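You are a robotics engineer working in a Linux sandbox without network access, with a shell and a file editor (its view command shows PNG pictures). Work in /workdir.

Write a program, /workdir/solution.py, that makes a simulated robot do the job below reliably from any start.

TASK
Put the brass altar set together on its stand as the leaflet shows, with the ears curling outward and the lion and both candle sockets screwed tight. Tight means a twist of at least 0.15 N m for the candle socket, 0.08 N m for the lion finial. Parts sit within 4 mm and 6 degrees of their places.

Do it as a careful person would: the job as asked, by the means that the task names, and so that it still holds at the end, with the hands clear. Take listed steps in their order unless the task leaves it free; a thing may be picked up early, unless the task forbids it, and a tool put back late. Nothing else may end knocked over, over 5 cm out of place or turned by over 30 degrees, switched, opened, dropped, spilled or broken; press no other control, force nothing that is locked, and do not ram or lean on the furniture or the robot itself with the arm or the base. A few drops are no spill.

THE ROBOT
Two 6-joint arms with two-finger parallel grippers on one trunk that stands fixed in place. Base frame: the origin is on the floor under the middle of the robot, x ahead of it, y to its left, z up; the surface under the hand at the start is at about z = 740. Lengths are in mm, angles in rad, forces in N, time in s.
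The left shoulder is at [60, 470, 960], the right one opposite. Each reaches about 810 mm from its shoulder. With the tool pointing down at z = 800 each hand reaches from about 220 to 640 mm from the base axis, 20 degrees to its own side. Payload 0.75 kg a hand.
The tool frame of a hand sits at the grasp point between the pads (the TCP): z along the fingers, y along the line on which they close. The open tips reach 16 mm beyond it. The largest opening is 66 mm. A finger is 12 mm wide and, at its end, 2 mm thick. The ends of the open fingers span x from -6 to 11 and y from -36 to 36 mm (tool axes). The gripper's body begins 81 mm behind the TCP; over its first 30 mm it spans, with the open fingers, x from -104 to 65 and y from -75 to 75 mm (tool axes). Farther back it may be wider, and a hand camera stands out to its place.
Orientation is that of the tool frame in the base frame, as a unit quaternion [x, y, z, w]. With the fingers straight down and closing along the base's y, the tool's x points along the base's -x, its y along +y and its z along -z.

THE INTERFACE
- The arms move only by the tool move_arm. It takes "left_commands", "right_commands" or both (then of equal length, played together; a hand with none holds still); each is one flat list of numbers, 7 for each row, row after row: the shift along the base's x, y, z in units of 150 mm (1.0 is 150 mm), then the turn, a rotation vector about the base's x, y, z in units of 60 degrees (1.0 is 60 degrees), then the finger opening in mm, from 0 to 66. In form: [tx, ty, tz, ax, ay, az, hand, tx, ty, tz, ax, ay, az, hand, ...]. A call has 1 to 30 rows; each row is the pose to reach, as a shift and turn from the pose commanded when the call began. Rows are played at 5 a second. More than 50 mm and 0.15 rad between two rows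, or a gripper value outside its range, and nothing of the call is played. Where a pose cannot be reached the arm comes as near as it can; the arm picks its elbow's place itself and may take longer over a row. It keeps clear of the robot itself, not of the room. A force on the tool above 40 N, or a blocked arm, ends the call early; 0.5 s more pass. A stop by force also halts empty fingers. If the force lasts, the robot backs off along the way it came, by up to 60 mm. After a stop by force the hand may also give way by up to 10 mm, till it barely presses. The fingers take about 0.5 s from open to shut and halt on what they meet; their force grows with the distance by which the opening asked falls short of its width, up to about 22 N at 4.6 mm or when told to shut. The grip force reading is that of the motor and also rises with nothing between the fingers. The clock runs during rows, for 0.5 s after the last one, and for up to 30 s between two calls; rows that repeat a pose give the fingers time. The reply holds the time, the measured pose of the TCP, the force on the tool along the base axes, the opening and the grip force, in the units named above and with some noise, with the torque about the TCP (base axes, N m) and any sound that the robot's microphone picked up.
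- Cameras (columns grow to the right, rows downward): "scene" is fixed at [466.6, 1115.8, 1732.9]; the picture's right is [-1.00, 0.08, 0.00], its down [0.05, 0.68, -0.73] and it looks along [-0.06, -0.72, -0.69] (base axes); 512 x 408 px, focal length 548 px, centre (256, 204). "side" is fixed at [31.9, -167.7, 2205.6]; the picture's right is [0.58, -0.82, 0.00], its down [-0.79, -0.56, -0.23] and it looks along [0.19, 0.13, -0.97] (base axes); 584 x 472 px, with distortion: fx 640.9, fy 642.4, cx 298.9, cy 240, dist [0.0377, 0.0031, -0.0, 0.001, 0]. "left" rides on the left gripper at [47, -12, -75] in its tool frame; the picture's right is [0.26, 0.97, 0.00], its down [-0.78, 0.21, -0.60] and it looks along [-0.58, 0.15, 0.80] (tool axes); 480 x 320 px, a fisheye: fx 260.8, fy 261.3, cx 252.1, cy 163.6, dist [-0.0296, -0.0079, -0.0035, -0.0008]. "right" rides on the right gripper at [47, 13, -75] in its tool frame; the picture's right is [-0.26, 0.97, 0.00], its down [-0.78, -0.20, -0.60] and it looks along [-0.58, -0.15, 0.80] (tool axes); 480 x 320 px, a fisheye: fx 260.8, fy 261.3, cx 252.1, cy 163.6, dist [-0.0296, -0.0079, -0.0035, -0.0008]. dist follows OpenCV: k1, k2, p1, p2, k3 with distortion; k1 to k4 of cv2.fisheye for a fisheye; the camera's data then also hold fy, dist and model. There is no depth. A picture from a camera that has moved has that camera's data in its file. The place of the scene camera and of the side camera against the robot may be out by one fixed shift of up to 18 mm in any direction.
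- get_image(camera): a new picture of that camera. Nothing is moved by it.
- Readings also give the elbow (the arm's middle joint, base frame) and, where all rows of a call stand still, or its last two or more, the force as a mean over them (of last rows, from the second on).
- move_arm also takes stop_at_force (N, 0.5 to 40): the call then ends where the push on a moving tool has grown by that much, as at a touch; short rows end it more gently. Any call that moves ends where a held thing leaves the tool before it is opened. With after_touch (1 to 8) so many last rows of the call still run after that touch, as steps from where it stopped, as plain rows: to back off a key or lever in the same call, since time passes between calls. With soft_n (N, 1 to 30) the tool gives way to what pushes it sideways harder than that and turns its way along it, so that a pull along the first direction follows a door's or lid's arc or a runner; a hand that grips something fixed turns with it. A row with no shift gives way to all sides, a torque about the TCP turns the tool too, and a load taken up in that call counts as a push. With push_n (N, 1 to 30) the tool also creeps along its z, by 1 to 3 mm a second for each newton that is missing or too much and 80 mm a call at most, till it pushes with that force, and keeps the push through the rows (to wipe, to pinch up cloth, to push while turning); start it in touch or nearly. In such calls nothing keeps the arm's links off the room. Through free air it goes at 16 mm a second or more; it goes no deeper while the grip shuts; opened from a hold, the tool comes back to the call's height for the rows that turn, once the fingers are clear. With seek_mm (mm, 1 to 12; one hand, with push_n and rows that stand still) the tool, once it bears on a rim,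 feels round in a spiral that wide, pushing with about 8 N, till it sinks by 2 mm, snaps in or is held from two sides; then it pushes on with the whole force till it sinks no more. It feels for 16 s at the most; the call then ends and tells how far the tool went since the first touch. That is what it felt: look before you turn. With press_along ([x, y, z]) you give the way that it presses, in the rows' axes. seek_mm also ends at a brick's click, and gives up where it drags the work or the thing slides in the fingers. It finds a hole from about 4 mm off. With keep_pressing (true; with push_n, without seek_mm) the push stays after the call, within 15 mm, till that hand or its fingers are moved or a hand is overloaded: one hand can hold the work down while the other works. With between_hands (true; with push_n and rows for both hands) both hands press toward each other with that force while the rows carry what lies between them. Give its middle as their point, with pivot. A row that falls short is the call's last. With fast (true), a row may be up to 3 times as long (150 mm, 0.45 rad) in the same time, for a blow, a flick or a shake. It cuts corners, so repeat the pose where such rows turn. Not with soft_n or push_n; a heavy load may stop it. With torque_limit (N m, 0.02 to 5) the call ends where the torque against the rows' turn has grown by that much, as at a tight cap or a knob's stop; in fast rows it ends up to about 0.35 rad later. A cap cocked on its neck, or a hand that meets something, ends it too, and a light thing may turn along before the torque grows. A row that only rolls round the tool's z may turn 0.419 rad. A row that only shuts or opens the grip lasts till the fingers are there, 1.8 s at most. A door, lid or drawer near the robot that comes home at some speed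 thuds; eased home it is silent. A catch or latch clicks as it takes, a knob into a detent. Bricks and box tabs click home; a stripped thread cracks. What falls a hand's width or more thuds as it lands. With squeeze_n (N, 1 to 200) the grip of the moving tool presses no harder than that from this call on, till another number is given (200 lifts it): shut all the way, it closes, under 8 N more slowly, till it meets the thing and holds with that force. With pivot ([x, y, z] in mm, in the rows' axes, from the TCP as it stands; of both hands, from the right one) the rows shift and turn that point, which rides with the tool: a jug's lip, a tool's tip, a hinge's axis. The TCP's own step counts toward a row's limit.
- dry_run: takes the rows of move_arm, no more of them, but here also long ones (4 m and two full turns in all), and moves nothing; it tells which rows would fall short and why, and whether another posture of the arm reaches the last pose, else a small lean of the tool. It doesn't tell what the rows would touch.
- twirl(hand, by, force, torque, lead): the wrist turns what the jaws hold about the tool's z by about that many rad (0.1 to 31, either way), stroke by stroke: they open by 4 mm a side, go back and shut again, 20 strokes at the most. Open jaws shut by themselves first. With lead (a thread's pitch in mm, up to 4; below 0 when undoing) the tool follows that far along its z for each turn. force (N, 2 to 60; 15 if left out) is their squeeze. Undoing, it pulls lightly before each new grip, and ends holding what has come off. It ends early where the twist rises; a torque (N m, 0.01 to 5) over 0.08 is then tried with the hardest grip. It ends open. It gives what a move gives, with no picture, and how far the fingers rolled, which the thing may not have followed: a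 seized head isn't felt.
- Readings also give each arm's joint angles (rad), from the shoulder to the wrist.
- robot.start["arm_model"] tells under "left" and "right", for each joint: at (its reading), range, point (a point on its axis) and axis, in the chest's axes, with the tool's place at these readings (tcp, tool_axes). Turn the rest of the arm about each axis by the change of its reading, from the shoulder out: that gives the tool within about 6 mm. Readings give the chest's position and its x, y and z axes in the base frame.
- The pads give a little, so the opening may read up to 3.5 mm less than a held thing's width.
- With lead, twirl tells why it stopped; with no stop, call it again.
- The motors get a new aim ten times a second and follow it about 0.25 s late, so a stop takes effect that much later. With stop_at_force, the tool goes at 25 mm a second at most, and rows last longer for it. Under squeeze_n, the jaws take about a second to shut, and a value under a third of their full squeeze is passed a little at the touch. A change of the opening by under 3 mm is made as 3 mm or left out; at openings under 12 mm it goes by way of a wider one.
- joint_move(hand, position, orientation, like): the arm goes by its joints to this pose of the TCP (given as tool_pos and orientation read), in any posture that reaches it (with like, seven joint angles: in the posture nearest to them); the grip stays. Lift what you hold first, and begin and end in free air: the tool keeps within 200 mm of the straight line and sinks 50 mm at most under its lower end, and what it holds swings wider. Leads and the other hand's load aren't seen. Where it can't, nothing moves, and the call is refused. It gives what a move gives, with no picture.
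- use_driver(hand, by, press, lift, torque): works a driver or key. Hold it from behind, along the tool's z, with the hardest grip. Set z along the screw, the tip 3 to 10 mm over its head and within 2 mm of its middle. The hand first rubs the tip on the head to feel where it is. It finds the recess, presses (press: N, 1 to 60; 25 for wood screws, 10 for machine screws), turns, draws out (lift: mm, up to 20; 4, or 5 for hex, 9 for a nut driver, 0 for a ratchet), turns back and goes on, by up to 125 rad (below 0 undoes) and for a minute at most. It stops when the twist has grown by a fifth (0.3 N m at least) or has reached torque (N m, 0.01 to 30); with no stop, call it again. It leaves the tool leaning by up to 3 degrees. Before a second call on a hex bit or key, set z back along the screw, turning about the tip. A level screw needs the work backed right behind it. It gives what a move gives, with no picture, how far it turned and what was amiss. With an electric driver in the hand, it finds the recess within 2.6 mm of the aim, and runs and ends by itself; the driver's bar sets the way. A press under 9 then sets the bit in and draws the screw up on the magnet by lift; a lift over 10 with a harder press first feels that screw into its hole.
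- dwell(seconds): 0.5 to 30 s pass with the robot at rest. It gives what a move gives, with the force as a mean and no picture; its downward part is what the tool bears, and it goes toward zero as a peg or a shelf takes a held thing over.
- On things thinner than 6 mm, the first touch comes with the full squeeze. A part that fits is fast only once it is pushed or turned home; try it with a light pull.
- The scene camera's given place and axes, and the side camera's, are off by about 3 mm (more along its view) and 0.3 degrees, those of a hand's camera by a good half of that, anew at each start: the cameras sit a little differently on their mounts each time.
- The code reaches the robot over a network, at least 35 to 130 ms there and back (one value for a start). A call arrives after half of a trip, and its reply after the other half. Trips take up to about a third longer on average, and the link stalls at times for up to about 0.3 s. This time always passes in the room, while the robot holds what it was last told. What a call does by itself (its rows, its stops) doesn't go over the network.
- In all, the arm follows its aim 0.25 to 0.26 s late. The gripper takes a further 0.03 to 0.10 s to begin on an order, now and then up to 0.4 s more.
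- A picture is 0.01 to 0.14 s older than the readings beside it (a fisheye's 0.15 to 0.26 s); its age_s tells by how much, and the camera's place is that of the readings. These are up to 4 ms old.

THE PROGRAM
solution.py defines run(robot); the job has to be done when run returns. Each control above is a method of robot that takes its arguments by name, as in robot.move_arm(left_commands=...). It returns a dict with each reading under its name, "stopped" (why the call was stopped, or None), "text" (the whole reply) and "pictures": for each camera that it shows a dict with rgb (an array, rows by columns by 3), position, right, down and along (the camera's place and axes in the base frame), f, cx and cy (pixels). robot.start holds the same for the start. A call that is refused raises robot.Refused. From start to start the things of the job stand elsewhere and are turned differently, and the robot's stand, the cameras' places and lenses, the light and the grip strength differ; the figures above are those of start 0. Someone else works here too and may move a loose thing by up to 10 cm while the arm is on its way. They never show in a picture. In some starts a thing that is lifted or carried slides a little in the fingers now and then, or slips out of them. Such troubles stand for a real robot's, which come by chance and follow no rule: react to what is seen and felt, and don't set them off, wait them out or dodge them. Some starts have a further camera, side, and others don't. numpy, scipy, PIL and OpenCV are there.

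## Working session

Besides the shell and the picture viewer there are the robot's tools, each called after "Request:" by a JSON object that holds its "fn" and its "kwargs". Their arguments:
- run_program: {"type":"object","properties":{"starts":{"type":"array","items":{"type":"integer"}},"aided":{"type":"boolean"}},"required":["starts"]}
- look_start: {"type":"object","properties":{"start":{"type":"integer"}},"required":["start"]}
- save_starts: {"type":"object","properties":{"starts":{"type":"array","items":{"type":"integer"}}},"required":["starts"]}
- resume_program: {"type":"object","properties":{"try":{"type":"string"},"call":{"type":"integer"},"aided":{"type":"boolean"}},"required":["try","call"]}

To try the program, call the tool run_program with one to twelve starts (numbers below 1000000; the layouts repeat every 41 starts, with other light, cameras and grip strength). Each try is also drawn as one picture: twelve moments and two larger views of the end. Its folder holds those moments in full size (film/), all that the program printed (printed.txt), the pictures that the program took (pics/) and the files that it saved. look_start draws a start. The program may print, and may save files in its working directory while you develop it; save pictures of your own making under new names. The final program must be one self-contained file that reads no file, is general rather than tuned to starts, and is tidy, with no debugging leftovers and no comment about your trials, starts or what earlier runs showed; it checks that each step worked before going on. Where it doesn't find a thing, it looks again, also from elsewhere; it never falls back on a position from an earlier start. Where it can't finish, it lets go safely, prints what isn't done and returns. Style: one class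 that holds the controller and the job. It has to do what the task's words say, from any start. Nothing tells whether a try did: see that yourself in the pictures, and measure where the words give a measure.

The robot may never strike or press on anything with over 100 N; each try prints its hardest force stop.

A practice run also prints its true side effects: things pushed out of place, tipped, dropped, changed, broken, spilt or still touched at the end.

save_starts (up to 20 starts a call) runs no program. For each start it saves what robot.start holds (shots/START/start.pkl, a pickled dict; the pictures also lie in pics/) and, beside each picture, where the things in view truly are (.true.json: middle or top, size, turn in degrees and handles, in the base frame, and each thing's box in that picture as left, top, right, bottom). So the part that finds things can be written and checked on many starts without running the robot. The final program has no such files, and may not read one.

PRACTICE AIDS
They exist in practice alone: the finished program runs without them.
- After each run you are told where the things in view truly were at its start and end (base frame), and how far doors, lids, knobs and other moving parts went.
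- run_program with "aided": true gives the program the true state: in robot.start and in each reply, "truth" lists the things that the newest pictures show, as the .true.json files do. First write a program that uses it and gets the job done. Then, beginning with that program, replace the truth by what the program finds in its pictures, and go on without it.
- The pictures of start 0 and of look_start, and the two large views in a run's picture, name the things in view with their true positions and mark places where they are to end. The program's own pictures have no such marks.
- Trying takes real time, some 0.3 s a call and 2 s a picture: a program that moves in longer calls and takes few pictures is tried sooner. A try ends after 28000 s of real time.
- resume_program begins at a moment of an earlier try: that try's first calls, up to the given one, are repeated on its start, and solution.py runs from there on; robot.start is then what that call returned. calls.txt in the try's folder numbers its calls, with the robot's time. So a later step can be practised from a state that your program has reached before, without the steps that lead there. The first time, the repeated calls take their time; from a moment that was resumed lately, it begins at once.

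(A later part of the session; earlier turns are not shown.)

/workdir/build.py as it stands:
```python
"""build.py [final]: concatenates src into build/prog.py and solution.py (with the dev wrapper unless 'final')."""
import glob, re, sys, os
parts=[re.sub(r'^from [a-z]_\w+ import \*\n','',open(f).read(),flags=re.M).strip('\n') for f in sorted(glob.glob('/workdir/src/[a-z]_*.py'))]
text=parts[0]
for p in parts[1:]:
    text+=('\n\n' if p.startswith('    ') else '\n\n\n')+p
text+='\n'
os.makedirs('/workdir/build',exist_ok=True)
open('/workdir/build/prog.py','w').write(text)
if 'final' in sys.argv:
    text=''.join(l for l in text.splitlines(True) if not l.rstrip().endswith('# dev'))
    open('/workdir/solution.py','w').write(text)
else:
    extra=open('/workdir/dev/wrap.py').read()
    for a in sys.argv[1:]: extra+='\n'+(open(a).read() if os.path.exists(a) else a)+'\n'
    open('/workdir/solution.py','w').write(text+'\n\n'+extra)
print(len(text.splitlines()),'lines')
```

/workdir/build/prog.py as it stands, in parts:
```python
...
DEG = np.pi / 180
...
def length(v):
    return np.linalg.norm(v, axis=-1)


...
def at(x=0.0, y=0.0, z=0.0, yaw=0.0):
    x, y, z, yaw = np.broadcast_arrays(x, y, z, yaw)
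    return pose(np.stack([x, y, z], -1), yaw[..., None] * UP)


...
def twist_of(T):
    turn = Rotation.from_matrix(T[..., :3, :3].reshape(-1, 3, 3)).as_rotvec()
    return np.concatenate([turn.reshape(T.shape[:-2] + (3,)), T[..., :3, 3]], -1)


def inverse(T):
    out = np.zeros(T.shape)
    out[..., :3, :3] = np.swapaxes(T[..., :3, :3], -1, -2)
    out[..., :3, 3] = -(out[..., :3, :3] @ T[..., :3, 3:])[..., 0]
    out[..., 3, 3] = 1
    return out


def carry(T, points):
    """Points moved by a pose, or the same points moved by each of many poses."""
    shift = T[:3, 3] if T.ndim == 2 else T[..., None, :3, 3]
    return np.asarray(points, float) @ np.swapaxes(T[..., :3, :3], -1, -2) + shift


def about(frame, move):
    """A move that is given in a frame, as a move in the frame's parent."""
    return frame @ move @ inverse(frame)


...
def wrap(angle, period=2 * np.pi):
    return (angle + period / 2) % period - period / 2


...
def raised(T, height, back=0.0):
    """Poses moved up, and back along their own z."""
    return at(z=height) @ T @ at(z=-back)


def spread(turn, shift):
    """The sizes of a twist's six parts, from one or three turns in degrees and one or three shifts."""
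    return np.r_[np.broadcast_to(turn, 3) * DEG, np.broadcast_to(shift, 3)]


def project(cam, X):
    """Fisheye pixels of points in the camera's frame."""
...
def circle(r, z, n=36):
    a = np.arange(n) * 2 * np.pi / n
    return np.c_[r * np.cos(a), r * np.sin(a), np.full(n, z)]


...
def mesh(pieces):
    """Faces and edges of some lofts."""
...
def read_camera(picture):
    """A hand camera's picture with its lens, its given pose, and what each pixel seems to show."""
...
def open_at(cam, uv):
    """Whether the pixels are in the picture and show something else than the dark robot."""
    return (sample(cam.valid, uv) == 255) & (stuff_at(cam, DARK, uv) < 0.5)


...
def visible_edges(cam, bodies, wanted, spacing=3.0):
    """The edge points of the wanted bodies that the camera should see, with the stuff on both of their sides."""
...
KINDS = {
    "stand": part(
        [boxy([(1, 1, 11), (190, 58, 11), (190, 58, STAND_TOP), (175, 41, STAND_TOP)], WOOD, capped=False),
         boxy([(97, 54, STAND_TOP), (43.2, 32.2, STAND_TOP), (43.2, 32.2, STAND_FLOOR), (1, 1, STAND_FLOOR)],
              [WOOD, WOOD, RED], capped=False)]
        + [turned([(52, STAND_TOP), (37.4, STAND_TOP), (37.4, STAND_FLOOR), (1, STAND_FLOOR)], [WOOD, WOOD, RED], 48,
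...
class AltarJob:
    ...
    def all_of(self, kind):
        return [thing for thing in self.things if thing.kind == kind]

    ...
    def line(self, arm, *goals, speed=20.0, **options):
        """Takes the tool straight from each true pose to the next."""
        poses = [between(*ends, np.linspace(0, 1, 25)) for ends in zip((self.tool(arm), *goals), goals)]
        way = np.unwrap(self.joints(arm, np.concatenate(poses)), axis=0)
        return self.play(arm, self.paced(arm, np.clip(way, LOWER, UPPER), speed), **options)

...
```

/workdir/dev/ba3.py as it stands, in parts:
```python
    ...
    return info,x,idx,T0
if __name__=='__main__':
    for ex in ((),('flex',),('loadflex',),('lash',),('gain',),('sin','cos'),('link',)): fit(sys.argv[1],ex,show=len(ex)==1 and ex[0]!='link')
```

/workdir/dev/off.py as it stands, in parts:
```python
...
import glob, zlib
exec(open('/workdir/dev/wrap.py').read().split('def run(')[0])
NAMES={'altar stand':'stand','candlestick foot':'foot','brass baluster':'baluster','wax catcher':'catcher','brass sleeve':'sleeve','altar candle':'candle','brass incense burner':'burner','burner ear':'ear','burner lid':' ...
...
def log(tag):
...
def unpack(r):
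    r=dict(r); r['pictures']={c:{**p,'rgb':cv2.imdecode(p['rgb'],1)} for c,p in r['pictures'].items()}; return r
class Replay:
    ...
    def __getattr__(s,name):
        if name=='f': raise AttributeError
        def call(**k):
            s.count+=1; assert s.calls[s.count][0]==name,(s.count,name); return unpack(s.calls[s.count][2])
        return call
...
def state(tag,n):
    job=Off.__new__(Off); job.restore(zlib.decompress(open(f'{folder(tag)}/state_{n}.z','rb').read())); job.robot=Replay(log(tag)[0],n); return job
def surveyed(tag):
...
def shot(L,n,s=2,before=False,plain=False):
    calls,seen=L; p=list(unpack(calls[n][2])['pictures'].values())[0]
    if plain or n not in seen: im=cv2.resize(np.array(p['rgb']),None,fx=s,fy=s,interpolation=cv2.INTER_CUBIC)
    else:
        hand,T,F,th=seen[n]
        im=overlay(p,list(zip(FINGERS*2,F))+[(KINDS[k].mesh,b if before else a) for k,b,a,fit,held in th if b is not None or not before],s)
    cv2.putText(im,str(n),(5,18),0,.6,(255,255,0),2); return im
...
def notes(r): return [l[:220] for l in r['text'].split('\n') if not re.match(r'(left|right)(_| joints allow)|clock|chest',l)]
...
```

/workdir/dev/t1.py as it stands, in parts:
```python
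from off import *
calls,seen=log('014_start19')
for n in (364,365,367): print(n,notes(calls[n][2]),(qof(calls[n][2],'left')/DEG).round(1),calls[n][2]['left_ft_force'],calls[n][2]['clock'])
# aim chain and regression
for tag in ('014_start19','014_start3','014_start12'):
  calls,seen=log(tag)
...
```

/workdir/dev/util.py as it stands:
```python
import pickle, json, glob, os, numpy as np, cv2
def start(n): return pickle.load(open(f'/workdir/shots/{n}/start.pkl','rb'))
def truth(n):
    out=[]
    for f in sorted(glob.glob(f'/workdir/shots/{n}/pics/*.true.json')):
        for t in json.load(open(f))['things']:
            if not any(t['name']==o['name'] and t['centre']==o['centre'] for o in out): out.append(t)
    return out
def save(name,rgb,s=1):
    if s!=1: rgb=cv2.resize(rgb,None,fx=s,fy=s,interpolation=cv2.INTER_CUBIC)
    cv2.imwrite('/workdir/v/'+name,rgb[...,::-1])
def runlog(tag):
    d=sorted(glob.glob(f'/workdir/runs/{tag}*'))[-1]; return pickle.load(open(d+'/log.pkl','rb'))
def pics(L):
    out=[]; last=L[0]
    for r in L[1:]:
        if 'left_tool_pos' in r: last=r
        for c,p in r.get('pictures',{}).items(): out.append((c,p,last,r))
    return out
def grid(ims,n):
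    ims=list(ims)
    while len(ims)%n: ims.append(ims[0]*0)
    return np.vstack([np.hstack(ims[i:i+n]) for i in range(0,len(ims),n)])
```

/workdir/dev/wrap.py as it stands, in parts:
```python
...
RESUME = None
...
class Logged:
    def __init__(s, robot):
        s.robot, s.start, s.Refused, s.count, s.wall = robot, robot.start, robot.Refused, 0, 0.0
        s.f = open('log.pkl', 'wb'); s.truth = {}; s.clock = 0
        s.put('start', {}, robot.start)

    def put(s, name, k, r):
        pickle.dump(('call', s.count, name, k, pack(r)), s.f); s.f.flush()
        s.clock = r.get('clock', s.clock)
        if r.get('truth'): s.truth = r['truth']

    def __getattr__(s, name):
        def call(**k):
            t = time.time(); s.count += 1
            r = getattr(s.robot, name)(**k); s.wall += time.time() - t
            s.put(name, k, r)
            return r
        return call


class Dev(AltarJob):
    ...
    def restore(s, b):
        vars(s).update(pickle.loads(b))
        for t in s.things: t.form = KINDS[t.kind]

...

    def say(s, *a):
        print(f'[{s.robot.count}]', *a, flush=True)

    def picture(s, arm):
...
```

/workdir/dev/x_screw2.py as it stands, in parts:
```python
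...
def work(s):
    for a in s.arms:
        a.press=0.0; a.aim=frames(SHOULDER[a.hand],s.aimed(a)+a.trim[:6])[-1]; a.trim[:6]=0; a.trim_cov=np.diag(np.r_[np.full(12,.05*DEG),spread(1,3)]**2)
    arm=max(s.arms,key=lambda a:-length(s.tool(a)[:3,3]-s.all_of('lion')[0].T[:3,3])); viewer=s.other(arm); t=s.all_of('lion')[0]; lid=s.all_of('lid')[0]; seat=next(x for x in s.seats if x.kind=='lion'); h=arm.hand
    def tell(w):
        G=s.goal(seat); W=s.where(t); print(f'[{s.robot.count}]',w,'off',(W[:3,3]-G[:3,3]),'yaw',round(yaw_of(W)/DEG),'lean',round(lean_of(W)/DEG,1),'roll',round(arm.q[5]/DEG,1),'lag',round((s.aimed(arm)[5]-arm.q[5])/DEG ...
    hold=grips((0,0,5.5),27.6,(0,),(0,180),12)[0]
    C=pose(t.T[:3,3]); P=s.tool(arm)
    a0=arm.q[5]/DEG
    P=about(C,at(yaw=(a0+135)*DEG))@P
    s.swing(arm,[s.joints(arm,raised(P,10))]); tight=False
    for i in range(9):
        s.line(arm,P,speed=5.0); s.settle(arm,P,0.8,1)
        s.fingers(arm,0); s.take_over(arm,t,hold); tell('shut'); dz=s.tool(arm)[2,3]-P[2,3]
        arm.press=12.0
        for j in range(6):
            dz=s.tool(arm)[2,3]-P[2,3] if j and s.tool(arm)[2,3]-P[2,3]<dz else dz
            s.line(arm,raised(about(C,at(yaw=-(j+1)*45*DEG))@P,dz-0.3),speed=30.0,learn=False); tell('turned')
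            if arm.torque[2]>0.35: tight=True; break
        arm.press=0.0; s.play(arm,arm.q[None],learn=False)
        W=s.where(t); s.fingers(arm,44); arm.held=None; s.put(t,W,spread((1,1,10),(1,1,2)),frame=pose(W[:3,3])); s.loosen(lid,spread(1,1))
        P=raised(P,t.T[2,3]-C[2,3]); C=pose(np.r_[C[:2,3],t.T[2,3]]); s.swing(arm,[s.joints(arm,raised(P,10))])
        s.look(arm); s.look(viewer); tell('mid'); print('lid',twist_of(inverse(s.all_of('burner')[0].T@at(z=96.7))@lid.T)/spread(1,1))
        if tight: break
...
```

Request:
{"fn": "resume_program", "kwargs": {"try": "015_start19", "call": 152}}

```text
start 19: the program ran to its end; ended at 609 s after 128 calls; force stops 0; side effects: none; picture: runs/018_start19/film.png
truly, at the start (base frame, mm): altar stand middle [415.0, 50.0, 755.0], turned -90.0 degrees; candlestick foot middle [588.0, 35.0, 822.0], turned -6.0 degrees; brass baluster middle [244.0, 511.0, 763.0], turned 40.0 degrees; wax catcher middle [266.0, 247.0, 753.0], turned -87.0 degrees; brass sleeve middle [342.0, 394.0, 760.0], turned 4.0 degrees; altar candle middle [227.0, -97.0, 781.0], turned -84.0 degrees; candlestick foot middle [562.0, -184.0, 822.0], turned 34.0 degrees; brass baluster middle [445.0, -203.0, 763.0], turned 152.0 degrees; wax catcher middle [325.0, -368.0, 753.0], turned 56.0 degrees; brass sleeve middle [317.0, -89.0, 760.0], turned -97.0 degrees; altar candle middle [244.0, -256.0, 781.0], turned -84.0 degrees; brass incense burner middle [562.0, 279.0, 791.0], turned -70.0 degrees; burner ear middle [233.0, -156.0, 787.0], turned -84.0 degrees; burner ear middle [239.0, -212.0, 787.0], turned -84.0 degrees; burner lid middle [471.0, -411.0, 761.0], turned 87.0 degrees; candle socket middle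 [295.0, 354.0, 756.0], turned 174.0 degrees
truly, at the end (base frame, mm): altar stand middle [415.0, 50.0, 755.0], turned -90.0 degrees; candlestick foot middle [588.0, 35.0, 822.0], turned -6.0 degrees; brass baluster middle [244.0, 511.0, 763.0], turned 40.0 degrees; wax catcher middle [266.0, 247.0, 753.0], turned -87.0 degrees; brass sleeve middle [342.0, 394.0, 760.0], turned 4.0 degrees; altar candle middle [227.0, -97.0, 781.0], turned -84.0 degrees; candlestick foot middle [562.0, -184.0, 822.0], turned 34.0 degrees; brass baluster middle [445.0, -203.0, 763.0], turned 152.0 degrees; wax catcher middle [325.0, -368.0, 753.0], turned 56.0 degrees; brass sleeve middle [317.0, -89.0, 760.0], turned -97.0 degrees; altar candle middle [244.0, -256.0, 781.0], turned -84.0 degrees; brass incense burner middle [416.0, 50.0, 815.0], turned -90.0 degrees; burner ear middle [233.0, -156.0, 787.0], turned -84.0 degrees; burner ear middle [239.0, -212.0, 787.0], turned -84.0 degrees; burner lid middle [416.0, 50.0, 881.0], turned -90.0 degrees; candle socket middle [295.0, 354.0, 756.0], turned 174.0 degrees
 F [-4.1   3.62  6.  ] M [-0.25 -0.21  0.07] gap 28.1
[246] turned off [-1.94 -0.51  1.31] yaw 89 lean 0.5 roll -45.0 lag 0.54 F [-4.79  3.73  6.7 ] M [-0.31  0.1   0.13] gap 28.1
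[247] turned off [-1.87 -0.24  1.07] yaw 44 lean 0.7 roll -0.2 lag 0.53 F [ 2.07 -1.75 13.  ] M [-0.13  0.59  0.07] gap 28.1
[248] turned off [-1.72  0.6   0.78] yaw -1 lean 0.6 roll 44.6 lag 0.56 F [-0.84  1.17  6.68] M [0.1  0.27 0.08] gap 28.1
[249] turned off [-1.2   0.65  0.55] yaw -46 lean 0.8 roll 89.7 lag 0.29 F [-1.46  0.65  5.95] M [0.38 0.26 0.12] gap 28.1
[250] turned off [-0.06  0.26  0.37] yaw -91 lean 0.8 roll 135.1 lag -0.02 F [ 3.44 -5.5  10.7 ] M [0.69 0.   0.09] gap 28.1
[256] mid off [-0.23 -0.15  1.23] yaw -92 lean 1.2 roll -134.8 lag -0.77 F [-1.28  0.96 -2.06] M [-0.03 -0.09 -0.06] gap 44.0
lid [  -1.83   -0.58 -179.55   -0.11   -0.63    0.15]
[258] shut off [-0.62 -0.13  1.23] yaw -92 lean 1.2 roll -135.4 lag -0.29 F [-0.79  0.51  1.09] M [-0.1  -0.09 -0.1 ] gap 27.3
[259] turned off [-1.01  0.16  0.83] yaw -138 lean 1.3 roll -89.6 lag 0.11 F [-6.17  5.86  5.12] M [-0.14 -0.15  0.1 ] gap 27.3
[260] turned off [-0.74  0.2   0.59] yaw 177 lean 1.1 roll -44.8 lag 0.23 F [-3.16  2.09  8.5 ] M [ 0.07 -0.08  0.09] gap 27.3
[261] turned off [-0.68 -0.05  0.35] yaw 133 lean 1.1 roll -0.2 lag 0.39 F [-0.05 -0.03 10.42] M [0.19 0.11 0.09] gap 27.3
[262] turned off [-0.46  0.19  0.38] yaw 88 lean 1.1 roll 44.6 lag 0.42 F [ 3.47 -4.07  9.37] M [0.12 0.1  0.11] gap 27.3
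[263] turned off [-0.53 -0.03  0.16] yaw 42 lean 1.3 roll 89.6 lag 0.27 F [ 3.14 -2.83  8.1 ] M [0.24 0.03 0.08] gap 27.3
[264] turned off [-1.54  0.4  -0.  ] yaw -2 lean 1.5 roll 134.2 lag 0.76 F [ 0.76 -2.3   6.96] M [0.06 0.06 0.19] gap 27.3
[270] mid off [-0.9  -0.05 -0.61] yaw -1 lean 1.2 roll -135.0 lag -0.69 F [ 0.04 -0.35 -0.87] M [ 0.   -0.06 -0.04] gap 44.3
lid [  1.62  -0.19 179.54  -0.14   0.03   0.28]
[273] shut off [-1.56 -0.01 -0.61] yaw -1 lean 1.2 roll -134.8 lag 0.23 F [-0.5   0.03  2.87] M [-0.07  0.2   0.19] gap 28.4
[274] turned off [-12.52  -8.05  -1.03] yaw -48 lean 1.6 roll -89.5 lag 0.0 F [-7.87  2.54  7.81] M [0.06 0.16 0.09] gap 17.3
[275] turned off [-1.66 -0.31  2.25] yaw -90 lean 1.1 roll -45.9 lag 1.34 F [-5.36  4.05 10.97] M [0.16 0.1  0.56] gap 16.5
[280] mid off [-1.82  0.    3.74] yaw -84 lean 1.0 roll -135.0 lag -0.66 F [ 6.22 -7.16 -0.68] M [ 0.1   0.02 -0.1 ] gap 44.3
lid [  -1.02   -0.42 -179.13   -0.11    0.04   -0.12]
== 280 t=608 cpu=3 end
wall 399 in calls 397
```

```bash
cd /workdir && cat runs/018_start19/printed.txt | cut -c1-150 | sed 's/turned off//' | head -70
```

```text
[156] shut off [-1.86 -0.03  6.19] yaw 3 lean 0.4 roll -135.0 lag -0.58 F [ 4.58 -4.53 -0.33] M [ 0.09  0.   -0.03] gap 28.1
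[157]  [-1.71 -0.47  5.21] yaw -43 lean 0.3 roll -89.8 lag 0.37 F [-3.72  3.42  7.64] M [0.44 0.32 0.11] gap 28.1
[158]  [-0.53 -0.44  5.26] yaw -88 lean 0.3 roll -44.6 lag 0.1 F [-3.81  3.67  6.67] M [ 0.36 -0.26  0.12] gap 28.1
[159]  [-0.47 -0.48  5.45] yaw -132 lean 0.2 roll -0.2 lag 0.49 F [ 1.52 -1.44  4.79] M [ 0.16 -0.12  0.05] gap 28.1
[160]  [-0.34 -0.89  4.97] yaw -178 lean 0.2 roll 44.8 lag 0.28 F [ 3.46 -3.12  6.52] M [ 0.01 -0.22  0.08] gap 28.1
[161]  [ 0.01 -1.6   5.11] yaw 138 lean 0.1 roll 89.4 lag 0.59 F [ 2.73 -4.5   8.86] M [-0.12 -0.1   0.12] gap 28.1
[162]  [-0.79 -2.23  5.  ] yaw 92 lean 0.3 roll 134.7 lag 0.33 F [ 1.7  -4.21  9.07] M [-0.26  0.24  0.14] gap 28.1
[168] mid off [ 0.2  -0.37  5.61] yaw 90 lean 0.3 roll -134.8 lag -0.72 F [ 2.05 -2.23 -1.41] M [-0.07 -0.09 -0.06] gap 44.0
lid [  0.4    0.42 178.26  -0.35  -0.37  -0.73]
[170] shut off [ 0.07 -0.37  5.61] yaw 90 lean 0.3 roll -135.4 lag -0.3 F [ 5.11 -6.33 -0.06] M [ 0.13  0.09 -0.07] gap 27.3
[171]  [-1.36 -0.07  5.02] yaw 44 lean 0.8 roll -89.7 lag 0.27 F [-6.    6.18  5.01] M [-0.16 -0.21  0.14] gap 27.3
[172]  [-1.65  0.58  4.9 ] yaw -1 lean 0.4 roll -44.8 lag 0.28 F [-3.86  3.18  5.99] M [0.19 0.03 0.12] gap 27.3
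[173]  [-1.13  1.2   4.49] yaw -46 lean 0.6 roll -0.2 lag 0.44 F [ 3.35 -3.49  8.58] M [0.14 0.19 0.07] gap 27.3
[174]  [-0.67  1.3   4.37] yaw -91 lean 0.5 roll 44.3 lag 0.75 F [ 4.82 -6.37  9.21] M [0.18 0.22 0.1 ] gap 27.3
[175]  [0.13 0.98 4.19] yaw -136 lean 0.3 roll 89.4 lag 0.55 F [ 3.16 -5.48  9.3 ] M [ 0.18 -0.01  0.12] gap 27.3
[176]  [0.26 0.2  3.87] yaw 179 lean 0.2 roll 134.6 lag 0.4 F [-2.15  0.67  6.43] M [0.07 0.   0.11] gap 27.3
[182] mid off [ 0.09 -0.41  5.  ] yaw 180 lean 0.5 roll -135.1 lag -0.58 F [-1.8   1.37 -1.9 ] M [-0.04 -0.07 -0.07] gap 44.3
lid [  0.29   0.75 178.14  -0.3   -0.45  -0.61]
[185] shut off [ 0.28 -0.42  5.  ] yaw 180 lean 0.5 roll -135.1 lag 0.46 F [-4.15  4.06  0.75] M [-0.2  -0.21  0.03] gap 27.3
[186]  [-0.68 -0.15  4.98] yaw 134 lean 0.6 roll -89.6 lag 0.22 F [-2.51  2.13  4.82] M [-0.26 -0.23  0.09] gap 27.3
[187]  [-1.24  0.04  4.71] yaw 90 lean 0.8 roll -44.9 lag 0.46 F [-5.17  4.93  4.33] M [-0.5  -0.09  0.1 ] gap 27.3
[188]  [-2.32  1.05  4.45] yaw 44 lean 0.7 roll -0.2 lag 0.51 F [0.35 0.12 5.83] M [-0.33  0.31  0.09] gap 27.3
[189]  [-1.62  2.    4.34] yaw -1 lean 0.6 roll 44.8 lag 0.31 F [-3.4   3.42  2.74] M [-0.2   0.2   0.09] gap 27.3
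[190]  [0.07 2.29 4.06] yaw -46 lean 1.0 roll 89.8 lag 0.21 F [ 3.5  -5.89  9.85] M [0.47 0.36 0.07] gap 27.5
[191]  [0.89 1.54 3.93] yaw -91 lean 0.9 roll 134.7 lag 0.36 F [-0.53 -0.12  7.68] M [0.57 0.02 0.07] gap 27.5
[197] mid off [-0.09 -0.01  4.21] yaw -92 lean 1.1 roll -135.1 lag -0.52 F [ 6.44 -7.26  0.49] M [ 0.08  0.03 -0.06] gap 44.6
lid [  -0.66   -0.55 -179.49    0.7    -1.     -0.39]
[200] shut off [-0.71  0.02  4.21] yaw -92 lean 1.1 roll -134.5 lag 0.02 F [-3.82  3.84 -0.25] M [-0.07 -0.01  0.05] gap 27.3
[201]  [-1.13  0.29  3.89] yaw -137 lean 1.0 roll -89.5 lag 0.08 F [-1.29  0.57  8.96] M [0.24 0.17 0.09] gap 27.3
[202]  [-1.29  0.64  3.73] yaw 178 lean 0.7 roll -44.6 lag 0.1 F [-2.83  1.92  8.3 ] M [0.09 0.12 0.05] gap 27.3
[203]  [-0.88  0.56  3.73] yaw 134 lean 0.7 roll -0.1 lag 0.43 F [-2.66  3.26  9.2 ] M [0.2  0.14 0.05] gap 27.3
[204]  [-0.7   0.95  3.39] yaw 89 lean 0.8 roll 44.6 lag 0.51 F [ 2.96 -2.62  8.37] M [ 0.22 -0.04  0.09] gap 27.3
[205]  [-0.57  0.81  3.56] yaw 43 lean 1.0 roll 89.8 lag 0.19 F [-1.65  3.    4.29] M [-0.07 -0.3   0.08] gap 27.3
[206]  [-0.48  0.3   3.26] yaw -2 lean 1.0 roll 134.9 lag 0.16 F [ 2.05 -1.55  6.91] M [ 0.14 -0.09  0.1 ] gap 27.3
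[212] mid off [-0.4   0.18  2.69] yaw -2 lean 1.3 roll -134.9 lag -0.72 F [-1.22  1.08 -2.58] M [-0.03 -0.09 -0.08] gap 44.3
lid [  -0.67   -0.42 -178.83    0.49   -0.76   -0.24]
[215] shut off [-1.45  0.23  2.7 ] yaw -2 lean 1.3 roll -135.1 lag 0.24 F [-6.12  7.09 -0.34] M [-0.11  0.11  0.09] gap 28.1
[216]  [-1.67  0.64  2.57] yaw -47 lean 1.3 roll -89.9 lag 0.41 F [-5.34  5.    6.29] M [0.26 0.2  0.1 ] gap 28.1
[217]  [-0.86  1.22  2.29] yaw -92 lean 1.1 roll -44.9 lag 0.37 F [-6.56  5.73  6.28] M [ 0.35 -0.01  0.05] gap 28.1
[218]  [0.08 0.77 2.1 ] yaw -137 lean 1.2 roll -0.2 lag 0.42 F [-2.79  3.58  7.15] M [ 0.32 -0.26  0.14] gap 28.1
[219]  [-0.04  0.43  2.17] yaw 178 lean 1.1 roll 44.7 lag 0.33 F [-0.34  2.16  4.36] M [ 0.01 -0.18  0.07] gap 28.1
[220]  [-0.28  0.17  2.32] yaw 133 lean 1.0 roll 89.7 lag 0.18 F [0.06 0.71 4.4 ] M [-0.23 -0.12  0.12] gap 28.1
[221]  [-0.59 -0.16  1.94] yaw 88 lean 1.4 roll 134.7 lag 0.26 F [-3.69  3.92  2.88] M [-0.28 -0.1   0.07] gap 28.1
[227] mid off [-0.19 -0.61  1.95] yaw 90 lean 0.7 roll -135.0 lag -0.67 F [ 7.02 -8.87  0.66] M [ 0.09  0.05 -0.08] gap 44.0
lid [  -1.84   -0.77 -179.16   -0.     -1.07   -0.19]
[230] shut off [-0.92 -0.57  1.95] yaw 90 lean 0.7 roll -134.5 lag -0.13 F [-6.53  7.6  -0.32] M [-0.15 -0.01  0.06] gap 27.3
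[231]  [-1.05 -0.36  1.35] yaw 45 lean 0.7 roll -89.8 lag 0.3 F [-0.9   0.14  9.8 ] M [0.25 0.21 0.08] gap 27.3
[232]  [-1.76  0.2   1.47] yaw 0 lean 1.0 roll -44.8 lag 0.26 F [ 0.98 -1.29 10.03] M [0.13 0.18 0.1 ] gap 27.3
[233]  [-1.63  0.39  1.3 ] yaw -45 lean 1.0 roll -0.1 lag 0.36 F [-0.9   1.17  8.32] M [0.08 0.11 0.1 ] gap 27.3
[234]  [-1.3   0.67  0.98] yaw -90 lean 0.8 roll 44.5 lag 0.5 F [ 4.66 -5.45  9.35] M [0.15 0.23 0.1 ] gap 27.3
[235]  [-0.8   0.81  0.75] yaw -135 lean 0.5 roll 89.7 lag 0.18 F [-2.43  1.61  5.16] M [-0.21 -0.21  0.1 ] gap 27.3
[236]  [-0.51  0.33  0.58] yaw 180 lean 0.7 roll 134.8 lag 0.15 F [-4.06  3.27  3.95] M [-0.13 -0.15  0.11] gap 27.3
[242] mid off [-0.15 -0.49  1.26] yaw 179 lean 0.6 roll -135.2 lag -0.46 F [ 0.11 -0.86 -0.56] M [-0.02 -0.05 -0.1 ] gap 44.3
lid [  -1.92   -1.07 -179.6     0.11   -0.77   -0.04]
[244] shut off [ 0.24 -0.51  1.26] yaw 179 lean 0.6 roll -134.4 lag -0.04 F [ 7.03 -8.57  0.57] M [ 0.14 -0.06  0.03] gap 28.1
[245]  [-0.91 -0.57  1.38] yaw 134 lean 0.3 roll -89.6 lag 0.24 F [-4.1   3.62  6.  ] M [-0.25 -0.21  0.07] gap 28.1
[246]  [-1.94 -0.51  1.31] yaw 89 lean 0.5 roll -45.0 lag 0.54 F [-4.79  3.73  6.7 ] M [-0.31  0.1   0.13] gap 28.1
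[247]  [-1.87 -0.24  1.07] yaw 44 lean 0.7 roll -0.2 lag 0.53 F [ 2.07 -1.75 13.  ] M [-0.13  0.59  0.07] gap 28.1
[248]  [-1.72  0.6   0.78] yaw -1 lean 0.6 roll 44.6 lag 0.56 F [-0.84  1.17  6.68] M [0.1  0.27 0.08] gap 28.1
[249]  [-1.2   0.65  0.55] yaw -46 lean 0.8 roll 89.7 lag 0.29 F [-1.46  0.65  5.95] M [0.38 0.26 0.12] gap 28.1
[250]  [-0.06  0.26  0.37] yaw -91 lean 0.8 roll 135.1 lag -0.02 F [ 3.44 -5.5  10.7 ] M [0.69 0.   0.09] gap 28.1
[256] mid off [-0.23 -0.15  1.23] yaw -92 lean 1.2 roll -134.8 lag -0.77 F [-1.28  0.96 -2.06] M [-0.03 -0.09 -0.06] gap 44.0
lid [  -1.83   -0.58 -179.55   -0.11   -0.63    0.15]
[258] shut off [-0.62 -0.13  1.23] yaw -92 lean 1.2 roll -135.4 lag -0.29 F [-0.79  0.51  1.09] M [-0.1  -0.09 -0.1 ] gap 27.3
[259]  [-1.01  0.16  0.83] yaw -138 lean 1.3 roll -89.6 lag 0.11 F [-6.17  5.86  5.12] M [-0.14 -0.15  0.1 ] gap 27.3
[260]  [-0.74  0.2   0.59] yaw 177 lean 1.1 roll -44.8 lag 0.23 F [-3.16  2.09  8.5 ] M [ 0.07 -0.08  0.09] gap 27.3
[261]  [-0.68 -0.05  0.35] yaw 133 lean 1.1 roll -0.2 lag 0.39 F [-0.05 -0.03 10.42] M [0.19 0.11 0.09] gap 27.3
[262]  [-0.46  0.19  0.38] yaw 88 lean 1.1 roll 44.6 lag 0.42 F [ 3.47 -4.07  9.37] M [0.12 0.1  0.11] gap 27.3
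[263]  [-0.53 -0.03  0.16] yaw 42 lean 1.3 roll 89.6 lag 0.27 F [ 3.14 -2.83  8.1 ] M [0.24 0.03 0.08] gap 27.3
[264]  [-1.54  0.4  -0.  ] yaw -2 lean 1.5 roll 134.2 lag 0.76 F [ 0.76 -2.3   6.96] M [0.06 0.06 0.19] gap 27.3
```

```bash
cd /workdir
python - <<'EOF'
p='dev/wrap.py'; s=open(p).read()
s=s.replace("""            t = time.time(); s.count += 1
""","""            t = time.time(); s.count += 1
            if s.count in s.old:
                assert s.old[s.count][0] == name, (s.count, name)
                r = dict(s.old[s.count][2]); r['pictures'] = {c: {**p, 'rgb': cv2.imdecode(p['rgb'], 1)} for c, p in r['pictures'].items()}
                s.put(name, k, r)
                return r
""")
s=s.replace("s.truth = {}; s.clock = 0","s.truth = {}; s.clock = 0; s.old = {}")
s=s.replace("""        job.restore(zlib""","""        if len(RESUME) > 2:
            with open(f'/workdir/runs/{RESUME[2]}/log.pkl', 'rb') as f:
                while RESUME[3] not in robot.old:
                    r = pickle.load(f)
                    if r[0] == 'call': robot.old[r[1]] = r[2:]
        job.restore(zlib""")
s=s.replace("""    def say(s, *a):
""","""    def say(s, *a):
        if s.robot.count + 1 in getattr(s.robot, 'old', ()): return
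""")
open(p,'w').write(s)
p='dev/off.py'; s=open(p).read()
s=s.replace("if name=='f': raise","if name in('f','old'): raise")
open(p,'w').write(s)
EOF
cd dev; export OMP_NUM_THREADS=1; python - <<'EOF'
from off import *
L=log('018_start19')
for n,(name,k,r) in L[0].items():
    if name!='get_image' and notes(r) and n>152 and any(x.strip() for x in notes(r)): print(n,notes(r))
print([k for k in L[0][200][2]])
save('a.png',grid([shot(L,n,1.6) for n in (269,270,279,280)],2))
EOF
```

```text
['stopped', 'text', 'clock', 'left_tool_pos', 'left_orientation', 'left_ft_force', 'left_mean force', 'left_torque', 'left_finger_gap', 'left_grip_force', 'left_joint angles', 'left_elbow', 'right_tool_pos', 'right_orientation', 'right_ft_force', 'right_mean force', 'right_torque', 'right_finger_gap', 'right_grip_force', 'right_joint angles', 'right_elbow', "left joints allow a turn about the tool's z of", 'chest position', 'chest axes', 'pictures']
```

View /workdir/v/a.png

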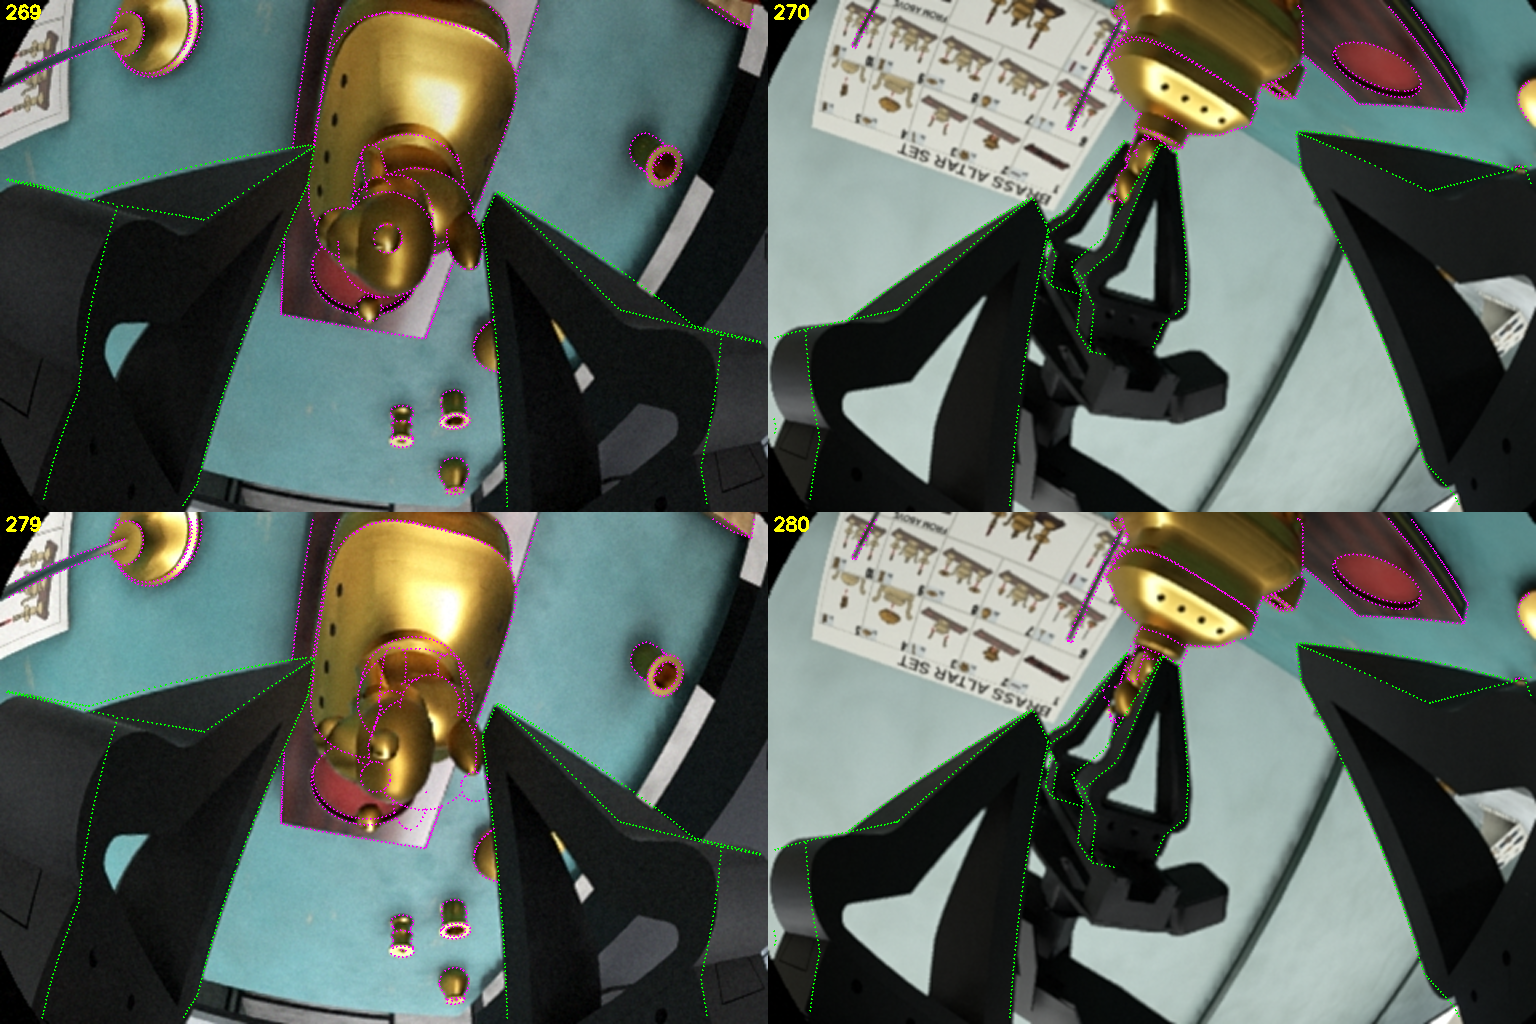

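```bash
cd /workdir && python - <<'EOF'
p='dev/x_screw2.py'; s=open(p).read()
s=s.replace("""            if arm.torque[2]>0.35: tight=True; break
""","""            if s.robot.count==263:
                def go(a,**k): return s.line(arm,raised(about(C,at(yaw=-a*DEG))@P,dz-0.3),learn=False,**k)
                for a in (250,258,262,265,268,271,274,277,280): go(a,speed=10.0); tell(f'fine {a}')
                for lim,sp in ((0.08,15.0),(0.12,15.0),(0.12,30.0),(0.2,10.0)):
                    go(200,speed=30.0); tell('back'); st=go(290,speed=sp,torque_limit=lim); tell(f'limit {lim} {sp}')
                go(200,speed=30.0)
                for a in (260,270,275,280,285,290,295,300): go(a,speed=10.0); tell(f'fine {a}')
                return
""")
s=s.replace("def tell(w):\n","def tell(w):\n        if s.robot.count<263: return\n").replace("; print('lid',twist_of(inverse(s.all_of('burner')[0].T@at(z=96.7))@lid.T)/spread(1,1))","")
open('dev/x_screw3.py','w').write(s)
EOF
python build.py "RESUME=('015_start19',152,'018_start19',263)" dev/x_screw3.py
```

```text
1515 lines
```

Request:
{"fn": "resume_program", "kwargs": {"try": "018_start19", "call": 263}}

```text
start 19: the program ran to its end; ended at 694 s after 29 calls; force stops 0; side effects: lu lion is still touched; picture: runs/019_start19/film.png
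truly, at the start (base frame, mm): altar stand middle [415.0, 50.0, 755.0], turned -90.0 degrees; candlestick foot middle [588.0, 35.0, 822.0], turned -6.0 degrees; brass baluster middle [244.0, 511.0, 763.0], turned 40.0 degrees; wax catcher middle [266.0, 247.0, 753.0], turned -87.0 degrees; brass sleeve middle [342.0, 394.0, 760.0], turned 4.0 degrees; altar candle middle [227.0, -97.0, 781.0], turned -84.0 degrees; candlestick foot middle [562.0, -184.0, 822.0], turned 34.0 degrees; brass baluster middle [445.0, -203.0, 763.0], turned 152.0 degrees; wax catcher middle [325.0, -368.0, 753.0], turned 56.0 degrees; brass sleeve middle [317.0, -89.0, 760.0], turned -97.0 degrees; altar candle middle [244.0, -256.0, 781.0], turned -84.0 degrees; brass incense burner middle [562.0, 279.0, 791.0], turned -70.0 degrees; burner ear middle [233.0, -156.0, 787.0], turned -84.0 degrees; burner ear middle [239.0, -212.0, 787.0], turned -84.0 degrees; burner lid middle [471.0, -411.0, 761.0], turned 87.0 degrees; candle socket middle [295.0, 354.0, 756.0], turned 174.0 degrees
truly, at the end (base frame, mm): altar stand middle [415.0, 50.0, 755.0], turned -90.0 degrees; candlestick foot middle [588.0, 35.0, 822.0], turned -6.0 degrees; brass baluster middle [244.0, 511.0, 763.0], turned 40.0 degrees; wax catcher middle [266.0, 247.0, 753.0], turned -87.0 degrees; brass sleeve middle [342.0, 394.0, 760.0], turned 4.0 degrees; altar candle middle [227.0, -97.0, 781.0], turned -84.0 degrees; candlestick foot middle [562.0, -184.0, 822.0], turned 34.0 degrees; brass baluster middle [445.0, -203.0, 763.0], turned 152.0 degrees; wax catcher middle [325.0, -368.0, 753.0], turned 56.0 degrees; brass sleeve middle [317.0, -89.0, 760.0], turned -97.0 degrees; altar candle middle [244.0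, -256.0, 781.0], turned -84.0 degrees; brass incense burner middle [415.0, 50.0, 816.0], turned -92.0 degrees; burner ear middle [233.0, -156.0, 787.0], turned -84.0 degrees; burner ear middle [239.0, -212.0, 787.0], turned -84.0 degrees; burner lid middle [415.0, 51.0, 882.0], turned -95.0 degrees; candle socket middle [295.0, 354.0, 756.0], turned 174.0 degrees
04 0.18] gap 27.3
[271] fine 277 off [-1.02  0.02 -0.71] yaw -9 lean 1.5 roll 141.7 lag 0.28 F [-1.79  0.62  7.52] M [0.08 0.06 0.15] gap 27.0
[272] fine 280 off [-0.54 -0.26 -0.99] yaw -13 lean 1.6 roll 144.9 lag 0.08 F [ 2.23 -4.23 11.01] M [0.11 0.07 0.1 ] gap 26.7
[273] back off [-0.61  1.19 -0.83] yaw 68 lean 1.3 roll 64.4 lag -0.51 F [-6.55  7.07  5.33] M [-0.06  0.04 -0.07] gap 26.7
[274] stopped: stopped in row 30 (left hand): the torque grew by the amount asked; the commanded pose is now the measured one
[274] limit 0.08 15.0 off [-0.27 -0.17 -1.86] yaw -12 lean 1.4 roll 144.2 lag -0.15 F [-1.9  1.6  0. ] M [-0.04 -0.01  0.01] gap 25.4
[275] back off [-0.56  2.04 -0.22] yaw 68 lean 1.1 roll 63.8 lag 0.06 F [-7.07  8.96 -3.18] M [-0.13  0.02 -0.05] gap 25.4
[277] limit 0.12 15.0 off [ 0.81 -0.21 -1.82] yaw -22 lean 1.6 roll 154.6 lag 0.44 F [ 3.6  -5.23  0.3 ] M [ 0.09 -0.05  0.19] gap 25.4
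[278] back off [-0.52  1.63 -0.54] yaw 68 lean 1.0 roll 63.9 lag 0.0 F [-6.99  9.15 -2.3 ] M [-0.08 -0.05 -0.11] gap 25.4
[279] limit 0.12 30.0 off [ 0.83 -0.32 -1.58] yaw -22 lean 1.5 roll 154.6 lag 0.44 F [ 3.58 -5.51  0.53] M [-0.03  0.04  0.24] gap 25.4
[280] back off [-0.49  1.68 -0.65] yaw 68 lean 1.2 roll 63.5 lag 0.4 F [-3.52  4.37  0.01] M [-0.07  0.12 -0.1 ] gap 25.4
[282] limit 0.2 10.0 off [ 0.96  0.14 -1.62] yaw -22 lean 1.5 roll 154.4 lag 0.61 F [ 4.58 -5.87  1.1 ] M [ 0.1  -0.06  0.2 ] gap 25.4
[285] fine 260 off [ 1.58  0.32 -1.26] yaw 8 lean 1.1 roll 124.5 lag 0.41 F [ 5.17 -6.66  2.04] M [ 0.09 -0.08  0.1 ] gap 25.4
[286] fine 270 off [ 1.54 -0.22 -1.36] yaw -2 lean 1.3 roll 134.4 lag 0.53 F [ 4.73 -6.13  1.25] M [ 0.05 -0.06  0.13] gap 25.4
[287] fine 275 off [ 1.55  0.03 -1.31] yaw -7 lean 1.3 roll 139.3 lag 0.67 F [ 6.38 -7.76  3.02] M [ 0.07 -0.09  0.15] gap 25.4
[288] fine 280 off [ 0.56  0.26 -1.38] yaw -12 lean 1.4 roll 144.6 lag 0.37 F [ 5.92 -6.17  2.11] M [ 0.09 -0.04  0.17] gap 25.4
[289] fine 285 off [ 0.5   0.22 -1.28] yaw -17 lean 1.4 roll 149.1 lag 0.92 F [ 4.36 -5.05  0.11] M [-0.08  0.02  0.2 ] gap 25.4
[290] fine 290 off [ 0.2   0.04 -1.59] yaw -22 lean 1.4 roll 154.7 lag 0.32 F [ 6.21 -6.74  2.33] M [ 0.03 -0.09  0.2 ] gap 25.4
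[291] fine 295 off [-0.23  0.28 -1.64] yaw -27 lean 1.6 roll 159.0 lag 1.05 F [ 6.17 -7.26  2.58] M [ 0.09 -0.09  0.43] gap 25.4
[292] fine 300 off [-0.69  0.58 -1.57] yaw -31 lean 1.7 roll 163.1 lag 1.95 F [-1.88  1.07 -2.53] M [-0.19 -0.06  0.87] gap 25.9
== 292 t=694 cpu=2 end
wall 187 in calls 186
```

```bash
cd /workdir && cat runs/019_start19/printed.txt | cut -c1-250 | head -70
```

```text
[263] turned off [-0.53 -0.03  0.16] yaw 42 lean 1.3 roll 89.6 lag 0.27 F [ 3.14 -2.83  8.1 ] M [0.24 0.03 0.08] gap 27.3
[264] fine 250 off [-0.55 -0.03 -0.11] yaw 18 lean 1.3 roll 114.6 lag 0.3 F [-1.62  0.73  3.82] M [-0.06 -0.1   0.16] gap 27.3
[265] fine 258 off [-0.53 -0.14 -0.17] yaw 10 lean 1.3 roll 122.2 lag 0.7 F [ 2.3  -4.06 11.41] M [0.19 0.08 0.26] gap 27.3
[266] fine 262 off [-0.52 -0.23 -0.05] yaw 6 lean 1.4 roll 126.3 lag 0.64 F [ 1.72 -3.91 11.01] M [0.11 0.06 0.22] gap 27.3
[267] fine 265 off [-0.36 -0.2  -0.06] yaw 3 lean 1.4 roll 129.4 lag 0.55 F [ 0.87 -2.4   9.68] M [ 0.   -0.04  0.2 ] gap 27.3
[268] fine 268 off [-0.78  0.09 -0.07] yaw -1 lean 1.3 roll 132.7 lag 0.24 F [-1.66  0.25  4.89] M [-0.09 -0.15  0.18] gap 27.3
[269] fine 271 off [-0.86 -0.24 -0.38] yaw -3 lean 1.6 roll 135.5 lag 0.44 F [ 1.11 -3.28 11.61] M [0.12 0.08 0.26] gap 27.3
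[270] fine 274 off [-0.78 -0.14 -0.59] yaw -6 lean 1.4 roll 138.4 lag 0.53 F [ 3.78 -5.96  8.89] M [0.16 0.04 0.18] gap 27.3
[271] fine 277 off [-1.02  0.02 -0.71] yaw -9 lean 1.5 roll 141.7 lag 0.28 F [-1.79  0.62  7.52] M [0.08 0.06 0.15] gap 27.0
[272] fine 280 off [-0.54 -0.26 -0.99] yaw -13 lean 1.6 roll 144.9 lag 0.08 F [ 2.23 -4.23 11.01] M [0.11 0.07 0.1 ] gap 26.7
[273] back off [-0.61  1.19 -0.83] yaw 68 lean 1.3 roll 64.4 lag -0.51 F [-6.55  7.07  5.33] M [-0.06  0.04 -0.07] gap 26.7
[274] stopped: stopped in row 30 (left hand): the torque grew by the amount asked; the commanded pose is now the measured one
[274] limit 0.08 15.0 off [-0.27 -0.17 -1.86] yaw -12 lean 1.4 roll 144.2 lag -0.15 F [-1.9  1.6  0. ] M [-0.04 -0.01  0.01] gap 25.4
[275] back off [-0.56  2.04 -0.22] yaw 68 lean 1.1 roll 63.8 lag 0.06 F [-7.07  8.96 -3.18] M [-0.13  0.02 -0.05] gap 25.4
[277] limit 0.12 15.0 off [ 0.81 -0.21 -1.82] yaw -22 lean 1.6 roll 154.6 lag 0.44 F [ 3.6  -5.23  0.3 ] M [ 0.09 -0.05  0.19] gap 25.4
[278] back off [-0.52  1.63 -0.54] yaw 68 lean 1.0 roll 63.9 lag 0.0 F [-6.99  9.15 -2.3 ] M [-0.08 -0.05 -0.11] gap 25.4
[279] limit 0.12 30.0 off [ 0.83 -0.32 -1.58] yaw -22 lean 1.5 roll 154.6 lag 0.44 F [ 3.58 -5.51  0.53] M [-0.03  0.04  0.24] gap 25.4
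[280] back off [-0.49  1.68 -0.65] yaw 68 lean 1.2 roll 63.5 lag 0.4 F [-3.52  4.37  0.01] M [-0.07  0.12 -0.1 ] gap 25.4
[282] limit 0.2 10.0 off [ 0.96  0.14 -1.62] yaw -22 lean 1.5 roll 154.4 lag 0.61 F [ 4.58 -5.87  1.1 ] M [ 0.1  -0.06  0.2 ] gap 25.4
[285] fine 260 off [ 1.58  0.32 -1.26] yaw 8 lean 1.1 roll 124.5 lag 0.41 F [ 5.17 -6.66  2.04] M [ 0.09 -0.08  0.1 ] gap 25.4
[286] fine 270 off [ 1.54 -0.22 -1.36] yaw -2 lean 1.3 roll 134.4 lag 0.53 F [ 4.73 -6.13  1.25] M [ 0.05 -0.06  0.13] gap 25.4
[287] fine 275 off [ 1.55  0.03 -1.31] yaw -7 lean 1.3 roll 139.3 lag 0.67 F [ 6.38 -7.76  3.02] M [ 0.07 -0.09  0.15] gap 25.4
[288] fine 280 off [ 0.56  0.26 -1.38] yaw -12 lean 1.4 roll 144.6 lag 0.37 F [ 5.92 -6.17  2.11] M [ 0.09 -0.04  0.17] gap 25.4
[289] fine 285 off [ 0.5   0.22 -1.28] yaw -17 lean 1.4 roll 149.1 lag 0.92 F [ 4.36 -5.05  0.11] M [-0.08  0.02  0.2 ] gap 25.4
[290] fine 290 off [ 0.2   0.04 -1.59] yaw -22 lean 1.4 roll 154.7 lag 0.32 F [ 6.21 -6.74  2.33] M [ 0.03 -0.09  0.2 ] gap 25.4
[291] fine 295 off [-0.23  0.28 -1.64] yaw -27 lean 1.6 roll 159.0 lag 1.05 F [ 6.17 -7.26  2.58] M [ 0.09 -0.09  0.43] gap 25.4
[292] fine 300 off [-0.69  0.58 -1.57] yaw -31 lean 1.7 roll 163.1 lag 1.95 F [-1.88  1.07 -2.53] M [-0.19 -0.06  0.87] gap 25.9
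== 292 t=694 cpu=2 end
wall 187 in calls 186
```

```bash
cd /workdir/dev; export OMP_NUM_THREADS=1; cat > crops.py <<'EOF'
from off import *
def crops(kind,tags,count=12,size=300,maxd=260,lines=False):
    out=[]
    for tag in tags:
        L=log(tag)
        for n,(hand,T,F,th) in L[1].items():
            if n not in L[0]: continue
            p=None
            for k,b,a,fit,held in th:
                if k==kind:
                    X=carry(a,KINDS[k].mesh.middle)
                    if X[2]>0.6*length(X) and length(X)<maxd: out.append((length(X),tag,n,a,L))
    out.sort(key=lambda e:e[0]); ims=[]
    for d,tag,n,a,L in out:
        p=list(unpack(L[0][n][2])['pictures'].values())[0]; cam=read_camera(p); m=KINDS[kind].mesh
        uv=project(cam,carry(a,m.middle)); r=m.radius/d*261*1.25
        if not(10<uv[0]<470 and 10<uv[1]<310) or open_at(cam,project(cam,carry(a,m.V[::7]))).mean()<0.6: continue
        s=size/2/r; M=np.array([[s,0,size/2-s*uv[0]],[0,s,size/2-s*uv[1]]]); im=cv2.warpAffine(np.array(p['rgb']),M,(size,size),flags=cv2.INTER_CUBIC)
        im=(255*(im/255)**0.7).astype(np.uint8)
        if lines:
            e=visible_edges(cam,[(m,a)],[0],1.5)
            for u in (e.uv@M[:,:2].T+M[:,2] if e else []): cv2.circle(im,tuple(int(x) for x in u),1,(255,0,255),-1)
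        cv2.putText(im,f'{tag[:3]}/{n}',(3,14),0,.5,(255,255,0),1); ims.append(im)
        if len(ims)==count: break
    return ims
if __name__=='__main__':
    save('a.png',grid(crops('lion',['013_start12','013_start19','014_start3','014_start19','015_start19','016_start19'],12)+crops('socket',['014_start3','014_start19','013_start12','013_start19','013_start2','014_start12'],12),6))
EOF
python crops.py
```

```text
(no output)
```

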